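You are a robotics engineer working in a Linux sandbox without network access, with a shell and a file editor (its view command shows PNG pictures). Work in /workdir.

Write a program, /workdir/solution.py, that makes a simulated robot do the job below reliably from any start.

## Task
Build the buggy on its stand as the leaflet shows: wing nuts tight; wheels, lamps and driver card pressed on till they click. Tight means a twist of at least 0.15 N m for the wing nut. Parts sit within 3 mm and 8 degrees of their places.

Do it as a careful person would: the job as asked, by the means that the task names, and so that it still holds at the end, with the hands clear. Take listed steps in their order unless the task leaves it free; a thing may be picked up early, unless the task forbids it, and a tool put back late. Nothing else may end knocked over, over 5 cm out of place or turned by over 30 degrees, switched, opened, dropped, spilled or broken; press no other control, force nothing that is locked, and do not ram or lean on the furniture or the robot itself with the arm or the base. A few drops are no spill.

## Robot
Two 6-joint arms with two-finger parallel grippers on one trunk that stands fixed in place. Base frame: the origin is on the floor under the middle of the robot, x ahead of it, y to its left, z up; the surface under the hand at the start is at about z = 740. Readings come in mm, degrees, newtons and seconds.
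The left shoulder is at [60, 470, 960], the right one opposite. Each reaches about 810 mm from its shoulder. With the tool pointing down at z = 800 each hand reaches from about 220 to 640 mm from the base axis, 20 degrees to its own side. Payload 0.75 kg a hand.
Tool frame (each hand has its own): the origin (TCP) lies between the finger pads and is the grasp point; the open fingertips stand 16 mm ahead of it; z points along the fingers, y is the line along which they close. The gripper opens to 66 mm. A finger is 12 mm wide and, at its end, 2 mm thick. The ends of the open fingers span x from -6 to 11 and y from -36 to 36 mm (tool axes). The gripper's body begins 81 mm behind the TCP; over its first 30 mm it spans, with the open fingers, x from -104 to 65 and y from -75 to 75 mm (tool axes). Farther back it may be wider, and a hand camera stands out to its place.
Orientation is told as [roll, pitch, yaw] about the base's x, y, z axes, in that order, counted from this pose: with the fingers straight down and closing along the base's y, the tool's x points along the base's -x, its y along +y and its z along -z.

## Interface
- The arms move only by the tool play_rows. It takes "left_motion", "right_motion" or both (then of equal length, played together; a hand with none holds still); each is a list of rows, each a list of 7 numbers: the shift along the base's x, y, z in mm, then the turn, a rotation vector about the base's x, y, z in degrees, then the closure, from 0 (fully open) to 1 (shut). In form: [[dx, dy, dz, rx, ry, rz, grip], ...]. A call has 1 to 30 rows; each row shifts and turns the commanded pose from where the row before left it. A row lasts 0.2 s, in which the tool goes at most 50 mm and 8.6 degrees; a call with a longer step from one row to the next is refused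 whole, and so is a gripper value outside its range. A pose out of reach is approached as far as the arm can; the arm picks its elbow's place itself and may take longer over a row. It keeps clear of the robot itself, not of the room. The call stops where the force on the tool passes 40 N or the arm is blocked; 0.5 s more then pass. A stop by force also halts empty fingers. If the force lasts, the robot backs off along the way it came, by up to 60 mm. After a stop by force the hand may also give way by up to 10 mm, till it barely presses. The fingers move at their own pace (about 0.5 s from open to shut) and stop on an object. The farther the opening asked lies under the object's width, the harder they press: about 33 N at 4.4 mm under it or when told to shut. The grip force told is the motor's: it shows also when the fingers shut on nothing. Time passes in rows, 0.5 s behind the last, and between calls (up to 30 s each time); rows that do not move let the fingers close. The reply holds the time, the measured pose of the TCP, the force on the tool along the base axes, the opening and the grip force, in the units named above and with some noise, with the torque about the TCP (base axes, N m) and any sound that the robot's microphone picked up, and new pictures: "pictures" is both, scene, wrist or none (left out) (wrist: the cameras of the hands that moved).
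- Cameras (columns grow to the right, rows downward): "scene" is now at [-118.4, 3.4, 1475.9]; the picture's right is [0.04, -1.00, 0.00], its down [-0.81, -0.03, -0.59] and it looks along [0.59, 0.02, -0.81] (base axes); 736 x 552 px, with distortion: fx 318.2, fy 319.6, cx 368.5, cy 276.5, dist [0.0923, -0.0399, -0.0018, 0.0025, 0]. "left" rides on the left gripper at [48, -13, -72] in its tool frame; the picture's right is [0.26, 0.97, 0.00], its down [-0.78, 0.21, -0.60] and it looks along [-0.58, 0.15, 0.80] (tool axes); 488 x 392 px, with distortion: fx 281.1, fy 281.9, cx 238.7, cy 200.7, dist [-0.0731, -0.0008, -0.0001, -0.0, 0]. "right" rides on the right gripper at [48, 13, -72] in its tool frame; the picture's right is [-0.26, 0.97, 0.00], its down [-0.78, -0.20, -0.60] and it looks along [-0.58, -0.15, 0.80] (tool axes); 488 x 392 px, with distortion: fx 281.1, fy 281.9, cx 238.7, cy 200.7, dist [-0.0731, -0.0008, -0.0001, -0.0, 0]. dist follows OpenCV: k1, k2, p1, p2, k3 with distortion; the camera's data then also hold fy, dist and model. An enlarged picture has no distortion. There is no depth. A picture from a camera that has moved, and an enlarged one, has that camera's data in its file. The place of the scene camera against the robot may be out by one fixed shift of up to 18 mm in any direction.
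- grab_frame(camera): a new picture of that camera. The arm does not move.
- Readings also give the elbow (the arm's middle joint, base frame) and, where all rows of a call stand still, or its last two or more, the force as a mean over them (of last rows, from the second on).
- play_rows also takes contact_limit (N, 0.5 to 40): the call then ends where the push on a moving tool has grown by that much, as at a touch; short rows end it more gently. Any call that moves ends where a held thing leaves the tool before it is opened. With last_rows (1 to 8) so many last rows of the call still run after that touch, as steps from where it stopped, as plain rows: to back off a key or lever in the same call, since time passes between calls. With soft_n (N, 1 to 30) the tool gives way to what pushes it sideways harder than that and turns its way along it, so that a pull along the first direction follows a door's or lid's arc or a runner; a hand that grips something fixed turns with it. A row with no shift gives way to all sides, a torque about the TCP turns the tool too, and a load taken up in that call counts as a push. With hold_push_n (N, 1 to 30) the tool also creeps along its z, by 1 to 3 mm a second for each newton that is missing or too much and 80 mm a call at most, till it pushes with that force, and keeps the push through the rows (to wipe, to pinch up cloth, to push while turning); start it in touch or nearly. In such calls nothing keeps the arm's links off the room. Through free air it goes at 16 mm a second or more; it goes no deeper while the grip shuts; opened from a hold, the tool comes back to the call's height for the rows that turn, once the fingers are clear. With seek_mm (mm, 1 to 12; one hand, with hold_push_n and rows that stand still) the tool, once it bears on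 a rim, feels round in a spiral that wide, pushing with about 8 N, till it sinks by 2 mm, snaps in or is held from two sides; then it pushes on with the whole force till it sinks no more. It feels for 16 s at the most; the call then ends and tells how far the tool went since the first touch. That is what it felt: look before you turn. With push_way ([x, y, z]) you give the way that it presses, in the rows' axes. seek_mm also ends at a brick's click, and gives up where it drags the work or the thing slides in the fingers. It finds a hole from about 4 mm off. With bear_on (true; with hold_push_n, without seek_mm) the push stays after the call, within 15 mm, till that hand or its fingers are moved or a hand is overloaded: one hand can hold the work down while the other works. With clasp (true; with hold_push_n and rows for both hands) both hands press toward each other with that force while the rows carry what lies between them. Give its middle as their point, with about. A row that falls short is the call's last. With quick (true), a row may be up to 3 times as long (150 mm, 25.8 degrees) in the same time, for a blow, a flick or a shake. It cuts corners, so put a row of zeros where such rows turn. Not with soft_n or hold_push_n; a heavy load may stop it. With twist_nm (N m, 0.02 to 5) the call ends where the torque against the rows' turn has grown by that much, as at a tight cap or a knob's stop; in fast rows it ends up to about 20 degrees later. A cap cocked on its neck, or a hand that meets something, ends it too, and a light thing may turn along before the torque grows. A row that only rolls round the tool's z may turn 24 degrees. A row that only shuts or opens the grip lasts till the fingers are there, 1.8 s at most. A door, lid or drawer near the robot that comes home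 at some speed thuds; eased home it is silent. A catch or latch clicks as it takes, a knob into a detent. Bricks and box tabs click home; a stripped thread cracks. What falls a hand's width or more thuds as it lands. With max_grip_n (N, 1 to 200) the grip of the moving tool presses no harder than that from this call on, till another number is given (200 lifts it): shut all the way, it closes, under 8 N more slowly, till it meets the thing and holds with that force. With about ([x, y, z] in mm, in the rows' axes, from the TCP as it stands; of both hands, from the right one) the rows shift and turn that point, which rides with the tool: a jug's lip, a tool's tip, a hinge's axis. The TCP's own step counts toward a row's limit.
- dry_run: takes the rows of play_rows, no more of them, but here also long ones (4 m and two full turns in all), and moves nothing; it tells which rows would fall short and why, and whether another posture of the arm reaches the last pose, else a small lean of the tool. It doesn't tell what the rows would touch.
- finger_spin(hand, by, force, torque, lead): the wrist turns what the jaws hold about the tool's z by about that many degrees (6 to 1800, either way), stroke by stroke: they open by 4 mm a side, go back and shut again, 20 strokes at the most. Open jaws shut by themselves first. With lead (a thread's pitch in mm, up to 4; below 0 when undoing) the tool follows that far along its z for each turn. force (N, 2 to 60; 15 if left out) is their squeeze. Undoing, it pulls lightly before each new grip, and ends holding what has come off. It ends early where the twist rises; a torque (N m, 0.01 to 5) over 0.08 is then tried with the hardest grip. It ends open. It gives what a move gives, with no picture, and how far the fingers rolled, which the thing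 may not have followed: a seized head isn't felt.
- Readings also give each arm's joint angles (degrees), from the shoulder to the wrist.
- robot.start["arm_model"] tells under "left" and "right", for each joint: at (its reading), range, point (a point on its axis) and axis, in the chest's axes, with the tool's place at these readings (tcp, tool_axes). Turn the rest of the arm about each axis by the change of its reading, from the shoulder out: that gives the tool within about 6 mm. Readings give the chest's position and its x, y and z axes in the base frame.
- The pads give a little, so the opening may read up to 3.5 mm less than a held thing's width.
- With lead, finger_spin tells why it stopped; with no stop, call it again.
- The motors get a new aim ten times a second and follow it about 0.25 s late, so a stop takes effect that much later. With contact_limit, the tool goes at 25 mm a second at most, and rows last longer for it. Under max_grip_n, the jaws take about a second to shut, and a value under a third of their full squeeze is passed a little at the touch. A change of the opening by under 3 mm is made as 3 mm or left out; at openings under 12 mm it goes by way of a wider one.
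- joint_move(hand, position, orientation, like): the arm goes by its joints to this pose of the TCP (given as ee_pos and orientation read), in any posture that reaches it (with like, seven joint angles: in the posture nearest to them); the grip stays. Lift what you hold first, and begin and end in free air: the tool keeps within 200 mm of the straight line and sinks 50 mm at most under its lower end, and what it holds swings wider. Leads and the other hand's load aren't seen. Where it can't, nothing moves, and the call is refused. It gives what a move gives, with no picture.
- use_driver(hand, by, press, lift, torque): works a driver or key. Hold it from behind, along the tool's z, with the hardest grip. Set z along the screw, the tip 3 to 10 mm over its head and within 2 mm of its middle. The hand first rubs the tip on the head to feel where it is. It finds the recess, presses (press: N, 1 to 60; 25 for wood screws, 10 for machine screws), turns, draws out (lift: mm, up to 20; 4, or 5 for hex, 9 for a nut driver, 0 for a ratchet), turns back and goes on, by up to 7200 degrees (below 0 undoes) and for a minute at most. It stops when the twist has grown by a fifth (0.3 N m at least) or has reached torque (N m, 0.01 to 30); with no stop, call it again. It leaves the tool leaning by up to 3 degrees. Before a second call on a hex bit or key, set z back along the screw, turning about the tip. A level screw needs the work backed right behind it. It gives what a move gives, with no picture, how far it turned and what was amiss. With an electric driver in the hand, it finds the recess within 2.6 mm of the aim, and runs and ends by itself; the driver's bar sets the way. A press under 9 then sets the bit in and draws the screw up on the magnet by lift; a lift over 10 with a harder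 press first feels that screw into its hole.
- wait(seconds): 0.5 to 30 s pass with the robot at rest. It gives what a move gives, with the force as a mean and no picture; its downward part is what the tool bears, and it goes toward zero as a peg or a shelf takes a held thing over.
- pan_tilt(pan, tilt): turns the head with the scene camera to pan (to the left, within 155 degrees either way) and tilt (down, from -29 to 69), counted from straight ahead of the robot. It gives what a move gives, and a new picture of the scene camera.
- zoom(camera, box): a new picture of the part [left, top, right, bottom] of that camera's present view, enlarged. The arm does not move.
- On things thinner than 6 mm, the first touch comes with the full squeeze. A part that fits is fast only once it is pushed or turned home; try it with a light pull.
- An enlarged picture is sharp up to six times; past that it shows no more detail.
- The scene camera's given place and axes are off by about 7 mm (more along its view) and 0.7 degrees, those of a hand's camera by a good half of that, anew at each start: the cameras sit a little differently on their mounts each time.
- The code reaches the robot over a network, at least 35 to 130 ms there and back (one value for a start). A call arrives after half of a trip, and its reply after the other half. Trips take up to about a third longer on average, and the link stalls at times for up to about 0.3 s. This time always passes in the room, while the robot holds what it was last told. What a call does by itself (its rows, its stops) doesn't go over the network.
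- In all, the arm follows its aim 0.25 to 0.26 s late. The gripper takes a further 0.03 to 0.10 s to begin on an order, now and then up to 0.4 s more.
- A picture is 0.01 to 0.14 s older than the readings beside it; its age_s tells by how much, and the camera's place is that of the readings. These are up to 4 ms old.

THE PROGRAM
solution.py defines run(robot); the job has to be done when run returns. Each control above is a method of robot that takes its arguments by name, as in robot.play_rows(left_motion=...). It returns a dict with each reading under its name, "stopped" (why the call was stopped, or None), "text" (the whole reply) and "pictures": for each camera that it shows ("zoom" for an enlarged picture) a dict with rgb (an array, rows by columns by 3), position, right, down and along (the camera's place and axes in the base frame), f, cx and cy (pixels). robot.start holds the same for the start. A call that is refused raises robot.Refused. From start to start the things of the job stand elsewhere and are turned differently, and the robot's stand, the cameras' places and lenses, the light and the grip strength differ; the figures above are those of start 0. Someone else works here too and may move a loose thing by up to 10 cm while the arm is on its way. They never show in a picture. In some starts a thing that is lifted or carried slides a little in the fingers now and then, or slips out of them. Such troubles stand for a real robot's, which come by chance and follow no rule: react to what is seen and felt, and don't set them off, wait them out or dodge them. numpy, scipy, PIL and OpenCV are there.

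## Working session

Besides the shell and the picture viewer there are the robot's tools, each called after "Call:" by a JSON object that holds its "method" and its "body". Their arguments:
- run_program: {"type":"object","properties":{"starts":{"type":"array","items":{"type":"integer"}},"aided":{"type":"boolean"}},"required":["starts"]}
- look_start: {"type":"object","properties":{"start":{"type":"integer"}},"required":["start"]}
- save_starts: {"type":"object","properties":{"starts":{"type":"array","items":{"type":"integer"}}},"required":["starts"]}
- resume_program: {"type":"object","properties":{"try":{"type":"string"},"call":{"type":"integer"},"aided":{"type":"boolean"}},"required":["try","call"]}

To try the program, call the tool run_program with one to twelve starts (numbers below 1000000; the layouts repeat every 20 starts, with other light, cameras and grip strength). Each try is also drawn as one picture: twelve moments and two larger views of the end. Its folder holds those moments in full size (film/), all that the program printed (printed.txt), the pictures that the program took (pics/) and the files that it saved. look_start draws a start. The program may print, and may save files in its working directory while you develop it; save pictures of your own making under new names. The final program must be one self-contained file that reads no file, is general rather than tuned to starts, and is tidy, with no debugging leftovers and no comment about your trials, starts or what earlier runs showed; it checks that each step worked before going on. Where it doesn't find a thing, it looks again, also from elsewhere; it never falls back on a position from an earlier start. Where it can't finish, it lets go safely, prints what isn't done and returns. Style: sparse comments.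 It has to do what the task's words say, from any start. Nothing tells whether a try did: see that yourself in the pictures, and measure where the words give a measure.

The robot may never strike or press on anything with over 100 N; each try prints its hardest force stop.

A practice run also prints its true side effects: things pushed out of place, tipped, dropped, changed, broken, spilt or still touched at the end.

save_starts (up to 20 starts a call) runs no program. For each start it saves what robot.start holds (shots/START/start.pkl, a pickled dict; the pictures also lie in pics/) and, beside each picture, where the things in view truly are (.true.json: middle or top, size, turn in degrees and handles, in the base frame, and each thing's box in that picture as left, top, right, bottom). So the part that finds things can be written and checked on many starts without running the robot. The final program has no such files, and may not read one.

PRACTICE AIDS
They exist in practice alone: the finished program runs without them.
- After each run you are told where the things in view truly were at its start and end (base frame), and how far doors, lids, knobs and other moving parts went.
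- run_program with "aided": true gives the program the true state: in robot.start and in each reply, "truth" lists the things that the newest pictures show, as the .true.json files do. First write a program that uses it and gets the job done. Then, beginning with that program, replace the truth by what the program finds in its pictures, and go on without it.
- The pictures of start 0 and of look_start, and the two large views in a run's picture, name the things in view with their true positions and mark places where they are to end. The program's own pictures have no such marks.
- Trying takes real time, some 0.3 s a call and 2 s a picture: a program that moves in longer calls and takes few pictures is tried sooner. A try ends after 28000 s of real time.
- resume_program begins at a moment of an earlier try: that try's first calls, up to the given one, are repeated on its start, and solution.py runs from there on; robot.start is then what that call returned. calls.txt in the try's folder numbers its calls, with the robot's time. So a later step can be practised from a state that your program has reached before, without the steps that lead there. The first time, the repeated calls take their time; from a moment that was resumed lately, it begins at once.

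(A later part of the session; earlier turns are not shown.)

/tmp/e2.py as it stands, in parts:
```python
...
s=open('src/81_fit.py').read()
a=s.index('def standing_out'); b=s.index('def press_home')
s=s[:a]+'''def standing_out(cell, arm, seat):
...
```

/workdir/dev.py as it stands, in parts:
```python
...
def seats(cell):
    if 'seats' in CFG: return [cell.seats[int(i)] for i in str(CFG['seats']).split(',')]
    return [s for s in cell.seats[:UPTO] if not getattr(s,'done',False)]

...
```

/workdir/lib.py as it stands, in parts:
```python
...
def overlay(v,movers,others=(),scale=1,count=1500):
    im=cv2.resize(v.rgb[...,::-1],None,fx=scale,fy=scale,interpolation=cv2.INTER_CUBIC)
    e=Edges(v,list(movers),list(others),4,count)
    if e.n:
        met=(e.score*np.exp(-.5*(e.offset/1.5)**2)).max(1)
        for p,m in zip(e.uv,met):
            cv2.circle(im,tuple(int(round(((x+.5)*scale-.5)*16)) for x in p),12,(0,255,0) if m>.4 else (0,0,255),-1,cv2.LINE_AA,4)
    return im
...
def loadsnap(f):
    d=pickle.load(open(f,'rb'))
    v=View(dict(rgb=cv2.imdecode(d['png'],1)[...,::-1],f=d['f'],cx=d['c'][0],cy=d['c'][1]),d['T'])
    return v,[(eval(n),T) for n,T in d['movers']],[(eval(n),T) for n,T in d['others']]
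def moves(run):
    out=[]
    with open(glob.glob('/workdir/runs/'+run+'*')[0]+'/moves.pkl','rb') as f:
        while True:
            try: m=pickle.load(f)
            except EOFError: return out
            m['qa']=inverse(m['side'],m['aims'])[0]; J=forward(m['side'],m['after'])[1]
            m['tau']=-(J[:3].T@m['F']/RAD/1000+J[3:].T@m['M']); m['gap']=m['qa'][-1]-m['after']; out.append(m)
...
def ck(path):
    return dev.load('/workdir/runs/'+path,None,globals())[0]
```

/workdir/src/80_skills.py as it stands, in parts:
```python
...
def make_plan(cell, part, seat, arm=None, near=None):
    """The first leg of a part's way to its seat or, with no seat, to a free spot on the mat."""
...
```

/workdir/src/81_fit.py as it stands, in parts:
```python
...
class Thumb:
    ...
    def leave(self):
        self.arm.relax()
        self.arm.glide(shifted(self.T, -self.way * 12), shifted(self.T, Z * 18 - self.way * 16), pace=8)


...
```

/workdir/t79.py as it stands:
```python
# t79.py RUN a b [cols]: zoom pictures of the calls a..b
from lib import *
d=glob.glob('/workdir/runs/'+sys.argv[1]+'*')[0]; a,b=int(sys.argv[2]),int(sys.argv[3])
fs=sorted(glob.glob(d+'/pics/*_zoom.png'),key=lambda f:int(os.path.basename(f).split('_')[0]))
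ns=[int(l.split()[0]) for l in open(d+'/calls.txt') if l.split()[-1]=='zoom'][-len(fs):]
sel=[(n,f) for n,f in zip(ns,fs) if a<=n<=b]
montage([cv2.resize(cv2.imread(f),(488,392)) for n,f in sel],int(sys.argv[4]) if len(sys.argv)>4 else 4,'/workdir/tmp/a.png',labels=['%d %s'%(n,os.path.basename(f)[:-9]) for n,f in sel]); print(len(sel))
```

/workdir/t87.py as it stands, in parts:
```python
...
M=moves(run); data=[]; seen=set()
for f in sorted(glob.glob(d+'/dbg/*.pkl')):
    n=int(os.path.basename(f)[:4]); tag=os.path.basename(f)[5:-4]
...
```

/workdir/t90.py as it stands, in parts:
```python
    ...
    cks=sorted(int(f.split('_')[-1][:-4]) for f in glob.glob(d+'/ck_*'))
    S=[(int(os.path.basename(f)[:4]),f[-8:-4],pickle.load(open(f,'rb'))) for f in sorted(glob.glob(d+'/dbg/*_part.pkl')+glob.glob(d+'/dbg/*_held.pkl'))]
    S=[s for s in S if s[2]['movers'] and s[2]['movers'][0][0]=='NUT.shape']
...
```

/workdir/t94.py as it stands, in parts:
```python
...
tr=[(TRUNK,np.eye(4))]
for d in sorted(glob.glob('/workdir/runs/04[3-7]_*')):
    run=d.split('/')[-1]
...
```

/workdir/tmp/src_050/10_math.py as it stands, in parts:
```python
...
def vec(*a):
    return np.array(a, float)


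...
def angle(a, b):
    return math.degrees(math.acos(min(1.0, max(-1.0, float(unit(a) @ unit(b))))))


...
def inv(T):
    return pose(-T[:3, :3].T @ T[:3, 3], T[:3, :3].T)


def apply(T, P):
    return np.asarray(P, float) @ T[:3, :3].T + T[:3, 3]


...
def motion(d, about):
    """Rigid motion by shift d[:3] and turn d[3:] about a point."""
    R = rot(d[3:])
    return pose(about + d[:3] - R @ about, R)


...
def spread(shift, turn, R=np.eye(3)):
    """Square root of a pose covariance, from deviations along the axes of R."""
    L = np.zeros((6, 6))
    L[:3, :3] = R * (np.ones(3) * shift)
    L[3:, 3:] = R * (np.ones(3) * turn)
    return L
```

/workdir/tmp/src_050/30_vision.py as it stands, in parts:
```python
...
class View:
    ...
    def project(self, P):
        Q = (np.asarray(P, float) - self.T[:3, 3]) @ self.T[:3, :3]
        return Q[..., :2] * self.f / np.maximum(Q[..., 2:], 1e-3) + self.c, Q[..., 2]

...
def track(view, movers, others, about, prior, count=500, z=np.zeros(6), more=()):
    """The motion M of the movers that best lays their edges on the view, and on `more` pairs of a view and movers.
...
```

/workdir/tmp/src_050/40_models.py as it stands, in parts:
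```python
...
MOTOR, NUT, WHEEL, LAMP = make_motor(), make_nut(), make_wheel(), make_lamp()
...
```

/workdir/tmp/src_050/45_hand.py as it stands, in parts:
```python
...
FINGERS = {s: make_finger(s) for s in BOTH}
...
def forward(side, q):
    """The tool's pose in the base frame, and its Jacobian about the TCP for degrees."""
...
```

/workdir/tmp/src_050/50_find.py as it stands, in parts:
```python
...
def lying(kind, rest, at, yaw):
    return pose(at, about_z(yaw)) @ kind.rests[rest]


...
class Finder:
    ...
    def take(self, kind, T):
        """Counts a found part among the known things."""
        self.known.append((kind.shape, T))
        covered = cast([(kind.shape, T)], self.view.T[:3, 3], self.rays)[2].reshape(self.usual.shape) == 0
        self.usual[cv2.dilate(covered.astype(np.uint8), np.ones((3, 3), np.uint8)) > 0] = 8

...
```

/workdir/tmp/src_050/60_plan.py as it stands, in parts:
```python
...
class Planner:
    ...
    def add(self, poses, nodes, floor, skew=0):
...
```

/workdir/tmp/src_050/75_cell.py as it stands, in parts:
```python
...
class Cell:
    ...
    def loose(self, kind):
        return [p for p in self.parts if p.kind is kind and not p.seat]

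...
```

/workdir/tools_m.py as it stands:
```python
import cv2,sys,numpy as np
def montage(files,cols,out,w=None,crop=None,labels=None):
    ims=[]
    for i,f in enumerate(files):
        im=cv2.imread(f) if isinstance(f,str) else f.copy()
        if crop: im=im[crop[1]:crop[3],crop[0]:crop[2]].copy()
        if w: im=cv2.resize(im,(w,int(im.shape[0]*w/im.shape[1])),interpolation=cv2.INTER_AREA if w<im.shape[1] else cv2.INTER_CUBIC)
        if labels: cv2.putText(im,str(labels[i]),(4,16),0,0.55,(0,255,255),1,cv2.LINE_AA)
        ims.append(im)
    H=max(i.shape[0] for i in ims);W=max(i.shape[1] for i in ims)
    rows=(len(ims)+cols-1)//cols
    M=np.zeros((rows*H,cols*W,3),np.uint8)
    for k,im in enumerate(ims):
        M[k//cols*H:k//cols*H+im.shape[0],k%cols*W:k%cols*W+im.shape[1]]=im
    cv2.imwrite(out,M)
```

View /workdir/tmp/a.png

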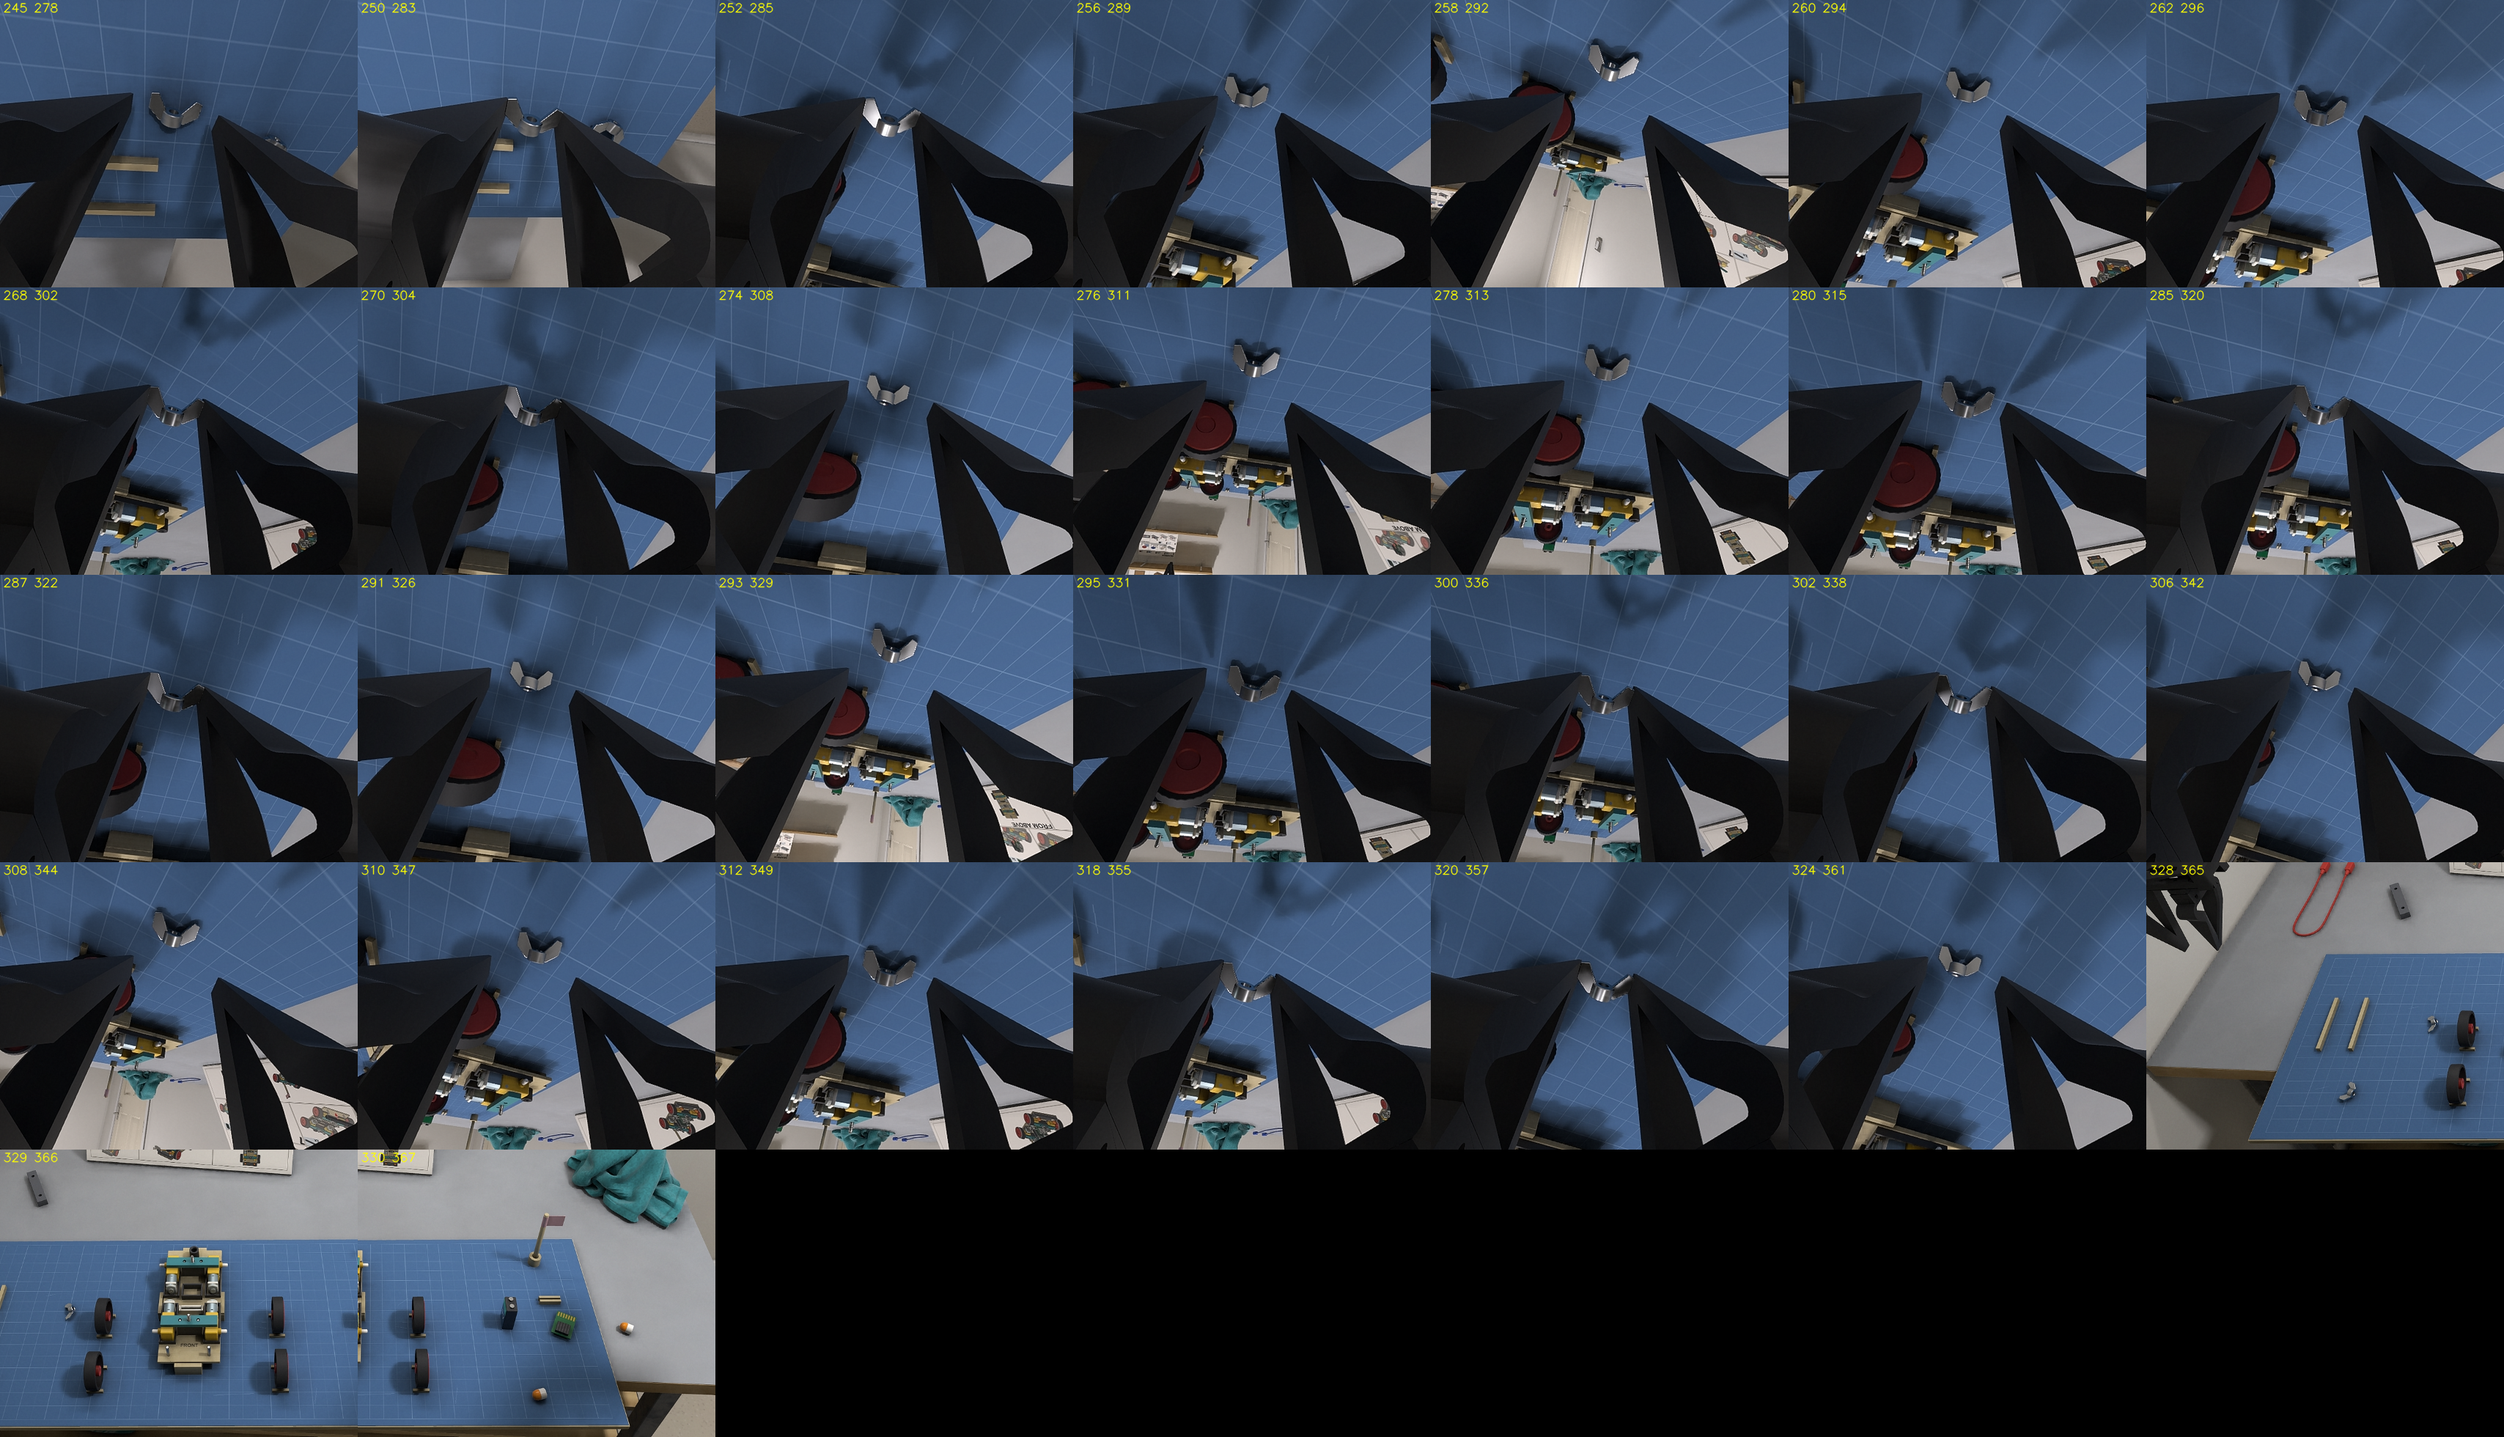

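```bash
cd /workdir; cat > t103.py <<'EOF'
from lib import *
import time
from multiprocessing import Pool
def one(a):
    run,steady,rest,at,yaw=a
    l=[l for l in open('/workdir/runs/'+run+'/log.txt') if 'CHECKPOINT in front clamp' in l][0]
    cell=ck(run+'/ck_%s.pkl'%l.split()[0]); NUT.steady=steady
    seat=cell.seats[6]; part=cell.loose(NUT)[0]
    part.T=lying(NUT,rest,vec(*at,0),yaw); t=time.time()
    leg=make_plan(cell,part,seat)
    if leg is None: return '%s NONE'%(a[1:],)
    info,places,G=leg.info
    return '%s %.1f %s take lean %.0f room %.1f leave lean %.0f room %.1f w%.0f %.0fs'%(a[1:],leg.cost,[(i[0],float(i[1]),places[int(i[2][0])][:2,3].round().tolist(),round(angle(places[int(i[2][0])][:3,2],Z))) for i in info[1::2]],angle(leg.take.T[:3,2],-Z),leg.take.room,angle(leg.leave.T[:3,2],-Z),leg.leave.room,leg.width,time.time()-t)
A=[('047_start59',s,2,at,yaw) for at in ((20,190),(-100,300)) for yaw in (0,90,180,270) for s in (2,1)]
for r in Pool(4).map(one,A): print(r)
EOF
time ./r t103.py; ./r t79.py 050_start106 331 475 9
```

```text
(2, 2, (20, 190), 0) 10.0 [('l', 3.0, [-129.0, -0.0], 90), ('l', 1.7, [76.0, 0.0], 0)] take lean 0 room 3.4 leave lean 22 room 3.3 w28 1s
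(1, 2, (20, 190), 0) NONE
(2, 2, (20, 190), 90) 10.2 [('l', 2.8, [-130.0, 2.0], 90), ('l', 1.7, [76.0, 0.0], 0)] take lean 8 room 2.7 leave lean 15 room 3.9 w28 1s
(1, 2, (20, 190), 90) NONE
(2, 2, (20, 190), 180) 10.0 [('l', 3.0, [-129.0, -0.0], 90), ('l', 1.7, [76.0, 0.0], 0)] take lean 0 room 3.4 leave lean 22 room 3.3 w28 1s
(1, 2, (20, 190), 180) 20.9 [('l', 1.7, [76.0, 0.0], 0)] take lean 53 room 1.0 leave lean 60 room 4.0 w28 1s
(2, 2, (20, 190), 270) 10.7 [('l', 3.4, [22.0, 267.0], 90), ('l', 1.7, [76.0, 0.0], 0)] take lean 7 room 2.8 leave lean 30 room 2.7 w28 1s
(1, 2, (20, 190), 270) NONE
(2, 2, (-100, 300), 0) 10.0 [('l', 3.0, [-129.0, -0.0], 90), ('l', 1.7, [76.0, 0.0], 0)] take lean 0 room 3.4 leave lean 22 room 3.3 w28 1s
(1, 2, (-100, 300), 0) 19.5 [('l', 1.7, [76.0, 0.0], 0)] take lean 53 room 2.0 leave lean 60 room 4.0 w28 1s
(2, 2, (-100, 300), 90) 16.0 [('l', 3.0, [-130.0, 2.0], 90), ('l', 1.7, [76.0, 0.0], 0)] take lean 16 room 2.2 leave lean 22 room 3.3 w28 2s
(1, 2, (-100, 300), 90) NONE
(2, 2, (-100, 300), 180) 10.0 [('l', 3.0, [-129.0, -0.0], 90), ('l', 1.7, [76.0, 0.0], 0)] take lean 0 room 3.4 leave lean 22 room 3.3 w28 1s
(1, 2, (-100, 300), 180) 22.8 [('l', 1.7, [76.0, 0.0], 0)] take lean 53 room 0.6 leave lean 60 room 4.0 w28 1s
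(2, 2, (-100, 300), 270) 14.5 [('l', 2.7, [-130.0, 2.0], 90), ('l', 1.7, [76.0, 0.0], 0)] take lean 16 room 3.5 leave lean 8 room 4.0 w28 1s
(1, 2, (-100, 300), 270) NONE
47
real	0m4.168s
user	0m7.128s
sys	0m0.279s
```

View /workdir/tmp/a.png

```text
read_image /workdir/tmp/a.png failed: ret.returncode=1, ret.stderr=b'convert: the picture is 4392x2352 pixels; each side may be at most 4096\n'
```

```bash
cd /workdir; python -c "
import cv2
im=cv2.imread('tmp/a.png'); cv2.imwrite('tmp/a.png',cv2.resize(im,None,fx=.55,fy=.55,interpolation=cv2.INTER_AREA))"; for r in runs/04[5-7]_*; do echo $r $(grep -c "leg wing nut" $r/log.txt) $(grep "leg wing nut" $r/log.txt | awk '{printf "%s%s/%d ", substr($6,1,1),substr($8,1,1),$10}'); done; sed -n 55,70p src/50_find.py
```

```text
runs/045_start50 2 lT/30 lT/30
runs/045_start52 3 lT/30 lF/0 lT/30
runs/045_start54 5 lF/0 lT/33 lT/41 lF/8 lT/28
runs/045_start63 0
runs/046_start55 4 lT/30 lF/5 lF/2 lT/30
runs/046_start56 17 lF/2 lT/27 lF/13 lT/28 lF/12 lT/31 lF/5 lT/35 lF/2 lF/3 lF/6 lT/28 lF/13 lT/30 lF/14 lT/30 lT/1
runs/046_start70 2 lT/30 lT/30
runs/046_start83 3 lT/29 lF/1 lT/27
runs/047_start47 2 lT/30 lT/29
runs/047_start57 5 lF/3 lT/30 lF/8 lF/9 rT/27
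runs/047_start59 2 lT/29 lT/29
runs/047_start98 9 lF/3 lT/27 lF/13 lT/41 lF/4 lF/1 lT/28 rF/19 lF/5
    up = T[:3, :3] @ rest[2, :3]
    T = motion(np.r_[0, 0, 0, unit(np.cross(up, Z)) * angle(up, Z)], centre) @ T
    T = shifted(T, -Z * apply(T, kind.shape.points)[:, 2].min())
    if kind is MAST and T[2, 2] > 0.9:
        return T, True
    t = np.arange(-kind.shape.radius, kind.shape.radius, 1.5)
    xy = np.stack(np.meshgrid(t, t), -1).reshape(-1, 2) + apply(T, kind.shape.centre)[:2]
    under = heights([(kind.shape, T)], xy, -1)
    inner = cv2.erode((under < 1e3).reshape(len(t), -1).astype(np.uint8), np.ones((3, 3), np.uint8)).ravel() > 0
    xy, inner, under = xy[under < 1e3], inner[under < 1e3], under[under < 1e3]
    floor = np.maximum(heights([t for t in things if t[0] not in (MAST.shape, *FINGERS.values())], xy), TABLE_Z)
    rise, arms, low = floor - under, xy - centre[:2], floor[inner & (under < 1.5)]
    # What its very rim overlaps is taken to stand beside it.
    if len(low) and np.ptp(low) < 0.5 and rise[inner].max() < low.max() + 0.1:
        return shifted(T, Z * low.max()), True
    best = linprog([1, 0, 0], -np.c_[np.ones(len(xy)), arms], -rise, bounds=[(None, None), (-0.3, 0.3), (-0.3, 0.3)]).x
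```

View /workdir/tmp/a.png

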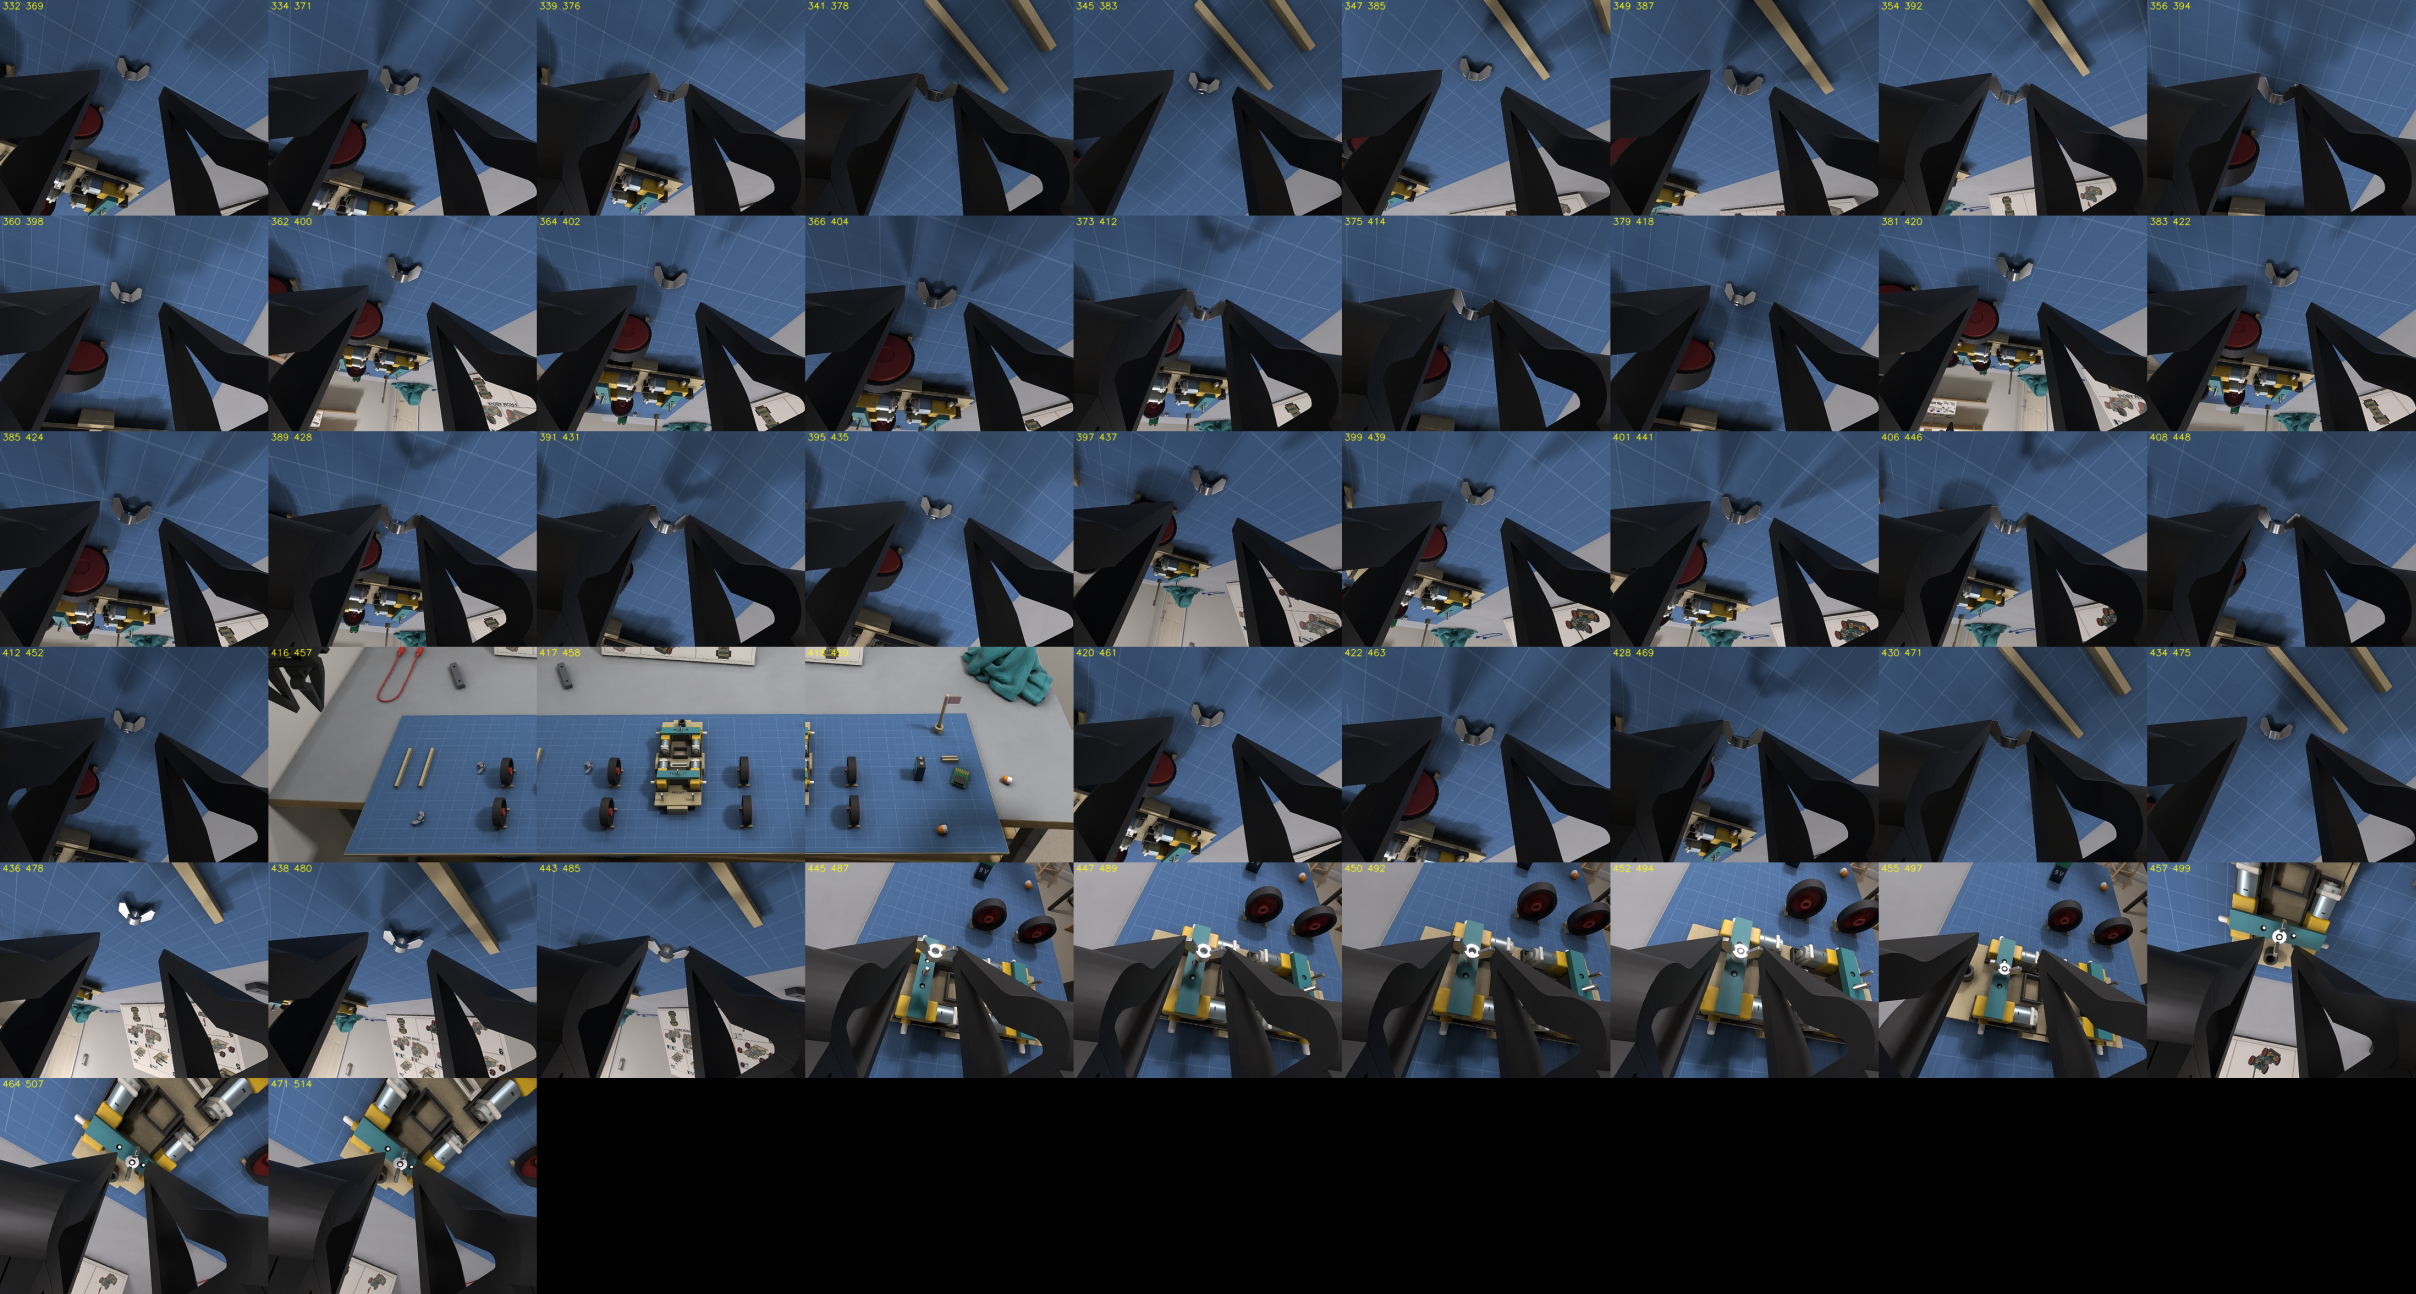

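```bash
cd /workdir; cat > t104.py <<'EOF'
from lib import *
for r in sorted(glob.glob('/workdir/runs/04[3-7]_*')+glob.glob('/workdir/runs/03[4-9]_*')):
    if not os.path.exists(r+'/log.txt') or not os.path.exists(r+'/moves.pkl'): continue
    L=[l.split() for l in open(r+'/log.txt')]
    legs=[int(l[0]) for l in L if l[2:5]==['leg','wing','nut'] and l[7]=='False']
    if not legs: continue
    M=moves(os.path.basename(r)); snaps=sorted(glob.glob(r+'/dbg/*.pkl')); num=lambda f:int(os.path.basename(f)[:4]); done=set()
    for n in legs:
        try:
            h=[f for f in snaps if num(f)>n and f.endswith('held.pkl')][0]
            if h in done: continue
            done.add(h)
            p=[f for f in snaps if num(f)>num(h)][0]
            if not p.endswith('part.pkl'): continue
            v,mv,ot=loadsnap(h); w,mw,ow=loadsnap(p)
            if mv[0][0] is not NUT.shape: continue
            ms=[m for m in M if num(h)<m['n']<=num(p)]
            side=ms[-1]['side']; down=[m for m in ms if m['held']][-1]
            Tl,Te=forward(side,down['after'])[0],forward(side,ms[-1]['after'])[0]
            f=lambda o:[T for s,T in o if s is FINGERS[1] or s is FINGERS[-1]]
            tool_h=f(ot)[0].copy(); tool_h[:3,3]=(f(ot)[0][:3,3]+f(ot)[1][:3,3])/2
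            tool_e=f(ow)[0].copy(); tool_e[:3,3]=(f(ow)[0][:3,3]+f(ow)[1][:3,3])/2
            N=tool_e@inv(Te)@Tl@inv(tool_h)@mv[0][1]
            E=mw[0][1]
            print(os.path.basename(r),num(p),'grip z %.1f'%(apply(N,Z*10.5)[2]-5.8),'tilt %.0f'%angle(N[:3,2],Z),'-> %.0f'%angle(E[:3,2],Z),'moved',(apply(E,Z*5)-apply(N,Z*5)).round(1),'lean %.0f'%angle(tool_e[:3,2],-Z))
        except Exception as e: print(r,n,repr(e))
EOF
./r t104.py
```

```text
034_start11 191 grip z -0.7 tilt 90 -> 88 moved [0.2 0.5 0.6] lean 2
034_start11 320 grip z 0.7 tilt 93 -> 89 moved [-1.1  0.8 -1.1] lean 5
034_start14 245 grip z -0.2 tilt 89 -> 91 moved [-1.4 -0.4  0.4] lean 3
035_start27 389 grip z 0.7 tilt 90 -> 92 moved [ 0.4  0.3 -0.6] lean 1
035_start29 193 grip z 0.4 tilt 90 -> 92 moved [ 1.9  2.1 -0.2] lean 1
035_start29 416 grip z -0.6 tilt 91 -> 94 moved [1.7 1.5 0.7] lean 23
035_start31 183 grip z 1.2 tilt 90 -> 88 moved [ 1.2  0.6 -1.2] lean 2
035_start31 507 grip z -0.2 tilt 91 -> 88 moved [-1.9  1.   0. ] lean 14
035_start34 258 grip z -0.3 tilt 90 -> 93 moved [-0.6 -1.1  0.5] lean 1
/workdir/runs/035_start34 418 IndexError('list index out of range')
036_start21 312 grip z -0.2 tilt 92 -> 87 moved [ 0.2  2.  -0. ] lean 2
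036_start38 380 grip z -0.3 tilt 91 -> 88 moved [ 0.7 -2.2  0.1] lean 4
038_start42 230 grip z 0.2 tilt 92 -> 88 moved [-0.2 -0.3 -0.4] lean 3
038_start42 366 grip z -0.4 tilt 90 -> 89 moved [-0.2 -0.1  0.4] lean 9
038_start51 174 grip z 0.4 tilt 91 -> 88 moved [-0.4  0.3 -0.6] lean 2
038_start51 333 grip z 0.6 tilt 90 -> 88 moved [-1.5  0.7 -0.7] lean 14
038_start78 314 grip z -0.4 tilt 89 -> 92 moved [0.7 0.2 0.6] lean 3
038_start78 463 grip z -0.8 tilt 91 -> 88 moved [ 0.8 -2.   0.6] lean 2
039_start43 413 grip z 0.9 tilt 91 -> 87 moved [-0.9  1.4 -1.1] lean 1
039_start44 216 grip z 0.3 tilt 93 -> 99 moved [-0.5  6.4 -0.1] lean 9
039_start44 233 grip z 0.3 tilt 87 -> 87 moved [ 0.3  4.6 -0.1] lean 19
039_start44 252 grip z 0.5 tilt 87 -> 88 moved [ 0.7  5.2 -0.3] lean 18
039_start44 269 grip z 0.2 tilt 87 -> 92 moved [-0.1  4.7  0.1] lean 15
039_start44 286 grip z -0.6 tilt 89 -> 86 moved [1.7 4.  0.5] lean 22
039_start44 309 grip z 0.8 tilt 90 -> 85 moved [ 1.9  3.6 -1. ] lean 23
039_start44 327 grip z 0.6 tilt 89 -> 87 moved [ 0.5  4.6 -0.6] lean 20
039_start44 345 grip z 1.1 tilt 87 -> 93 moved [ 0.5  1.  -0.6] lean 17
039_start45 343 grip z -0.6 tilt 91 -> 92 moved [0.2 3.9 0.6] lean 11
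039_start45 360 grip z 1.1 tilt 90 -> 91 moved [ 1.1  3.8 -1. ] lean 12
039_start45 378 grip z 0.0 tilt 90 -> 89 moved [ 0.2  4.  -0.1] lean 13
039_start45 395 grip z 0.2 tilt 87 -> 88 moved [ 0.8 -5.1 -0. ] lean 16
039_start45 417 grip z 0.1 tilt 89 -> 89 moved [ 0.5  0.3 -0. ] lean 23
045_start52 349 grip z -0.4 tilt 89 -> 91 moved [-0.1  0.9  0.5] lean 1
045_start54 304 grip z -0.3 tilt 89 -> 93 moved [-0.7 -1.   0.6] lean 2
045_start54 474 grip z -1.4 tilt 90 -> 89 moved [-0.9 -3.   1.4] lean 9
046_start55 378 grip z 0.5 tilt 98 -> 111 moved [ 1.1  5.4 -1. ] lean 17
046_start55 394 grip z 0.4 tilt 87 -> 91 moved [-0.3  0.4 -0. ] lean 25
046_start56 231 grip z 0.1 tilt 87 -> 87 moved [-0.1  3.5  0.1] lean 16
046_start56 248 grip z 1.1 tilt 88 -> 88 moved [-0.8  3.5 -1. ] lean 17
046_start56 265 grip z 0.5 tilt 91 -> 91 moved [-1.6  3.6 -0.5] lean 13
046_start56 284 grip z 2.1 tilt 105 -> 96 moved [-0.6  4.1 -3.2] lean 2
046_start56 301 grip z 1.6 tilt 89 -> 87 moved [-0.9  4.7 -1.6] lean 17
046_start56 322 grip z 1.0 tilt 88 -> 111 moved [-2.6 -2.6 -0.4] lean 23
046_start56 340 grip z 0.6 tilt 89 -> 89 moved [-1.9  3.9 -0.6] lean 17
046_start56 356 grip z 2.2 tilt 88 -> 90 moved [-1.6  3.8 -2. ] lean 14
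046_start56 373 grip z 1.1 tilt 91 -> 91 moved [-0.5  0.5 -1.1] lean 12
046_start83 386 grip z 0.2 tilt 92 -> 87 moved [-2.5 -1.4 -0.5] lean 3
047_start57 192 grip z -0.5 tilt 92 -> 90 moved [-0.8  1.2  0.3] lean 1
047_start57 351 grip z 0.8 tilt 91 -> 88 moved [ 0.4  1.6 -1. ] lean 3
047_start98 282 grip z 0.3 tilt 88 -> 88 moved [ 0.7  4.1 -0.2] lean 15
047_start98 299 grip z 1.2 tilt 101 -> 101 moved [ 1.1  4.4 -1.6] lean 3
047_start98 331 grip z -0.0 tilt 92 -> 88 moved [ 0.4 -2.3 -0.2] lean 3
```

```bash
cd /workdir; cat > t105.py <<'EOF'
from lib import *
r='/workdir/runs/046_start56'
ims=[];lab=[]
for f in sorted(glob.glob(r+'/dbg/*.pkl')):
    n=int(os.path.basename(f)[:4])
    if not 228<=n<=268: continue
    v,mv,ot=loadsnap(f); T=mv[0][1]
    q=[]
    for d in (-30,-20,-10,0,10,20,30):
        sg=1 if T[2,1]>0 else -1
        U=T@motion(vec(0,0,0,d*sg,0,0),Z*10.5)
        ft=track(v,[(NUT.shape,U)],ot,apply(U,Z*8),spread(1.2,1.5),300); q.append(ft.quality)
    print(os.path.basename(f),'tilt %.0f'%angle(T[:3,2],Z),np.array(q))
    im=overlay(v,mv,ot,4,300); uv=(v.project(apply(T,Z*8))[0]*4).astype(int)
    raw=cv2.resize(v.rgb[...,::-1],None,fx=4,fy=4,interpolation=cv2.INTER_CUBIC)
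    ims.append(np.vstack([x[max(0,uv[1]-130):uv[1]+130,uv[0]-190:uv[0]+190] for x in (raw,im)])); lab.append('%s %.0f'%(os.path.basename(f)[:-4],angle(T[:3,2],Z)))
montage([cv2.resize(i,(380,520)) for i in ims],6,'/workdir/tmp/a.png',labels=lab)
EOF
./r t105.py; awk '$1>=228 && $1<=250' runs/046_start56/log.txt | grep -v " look " | cut -c1-150
```

```text
0231_part.pkl tilt 87 [0.67 0.75 0.8  0.8  0.78 0.83 0.86]
0233_part.pkl tilt 118 [0.73 0.82 0.87 0.89 0.87 0.83 0.83]
0235_part.pkl tilt 116 [0.66 0.73 0.79 0.77 0.77 0.73 0.66]
0237_part.pkl tilt 117 [0.6  0.72 0.78 0.8  0.8  0.75 0.73]
0242_held.pkl tilt 117 [0.52 0.68 0.73 0.73 0.69 0.65 0.66]
0248_part.pkl tilt 88 [0.67 0.76 0.79 0.82 0.8  0.84 0.84]
0250_part.pkl tilt 118 [0.67 0.78 0.86 0.88 0.86 0.76 0.78]
0252_part.pkl tilt 117 [0.7  0.77 0.79 0.79 0.76 0.72 0.63]
0254_part.pkl tilt 118 [0.62 0.69 0.79 0.81 0.79 0.75 0.72]
0259_held.pkl tilt 116 [0.52 0.66 0.69 0.7  0.69 0.65 0.63]
0265_part.pkl tilt 91 [0.65 0.74 0.8  0.82 0.82 0.85 0.84]
0267_part.pkl tilt 103 [0.5  0.65 0.72 0.8  0.86 0.86 0.76]
231 322s part wing nut [0.2 4.3 -0.4 2.5 0.6 0.2] 0.79 114.93 0 True 1.09
231 322s leg wing nut left 3.63 True lean 27.46 open 44.00 [0.0 0.0 1.0]
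233 325s part wing nut [-0.1 0.5 0.8 -6.1 -0.9 -0.9] 0.70 119.79 0 True 1.00
233 325s part wing nut [-0.1 -0.5 1.8 -23.6 -0.9 -1.4] 0.86 113.80 0.15 False 1.16
233 325s part wing nut [-0.0 -0.6 1.7 -24.0 -1.4 -1.0] 0.87 116.69 0.15 False 1.17
233 325s part wing nut [-0.1 0.3 3.3 -30.7 -0.5 -1.3] 0.90 122.04 0.03 True 1.20
233 325s part wing nut [-0.1 0.3 3.3 -30.7 -0.5 -1.3] 0.89 122.04 0.03 True 1.19
233 325s leg wing nut left 12.00 False lean 13.16 open 44.00 [0.0 0.0 1.0]
235 329s part wing nut [-0.1 0.2 -0.2 2.3 0.7 -0.2] 0.82 108.40 0 False 1.12
237 330s part wing nut [0.1 0.0 0.2 -1.6 -0.4 0.3] 0.84 136.04 0 True 1.14
239 332s pinch off [-0.0 0.9 -0.4 -0.1 0.1 -0.1]
240 334s width 27.00 28.00
242 335s load [-0.3 0.4 0.0 -1.2 0.5 0.9] 0.77 136.80 0.66
244 338s load [-0.1 -0.0 0.2 0.1 -2.3 0.1] 0.73 128.86 0.73
248 344s part wing nut [-0.2 3.8 -0.3 1.9 1.4 0.2] 0.79 115.05 0 True 1.09
248 344s leg wing nut left 3.93 True lean 28.12 open 44.00 [0.0 0.0 1.0]
250 347s part wing nut [0.1 0.5 0.7 -5.2 -0.5 -0.2] 0.70 120.26 0 True 1.00
250 347s part wing nut [-0.1 0.4 2.0 -14.1 0.9 -1.3] 0.75 122.50 0.03 True 1.05
250 347s part wing nut [-0.1 0.4 2.0 -14.2 1.1 -1.5] 0.75 122.50 0.03 True 1.05
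250 347s part wing nut [0.2 0.4 3.2 -29.7 -0.4 0.1] 0.88 122.57 0.03 True 1.18
250 347s part wing nut [0.2 0.4 3.2 -29.7 -0.5 0.2] 0.88 122.57 0.03 True 1.18
250 347s leg wing nut left 12.23 False lean 12.84 open 44.00 [0.0 0.0 1.0]
```

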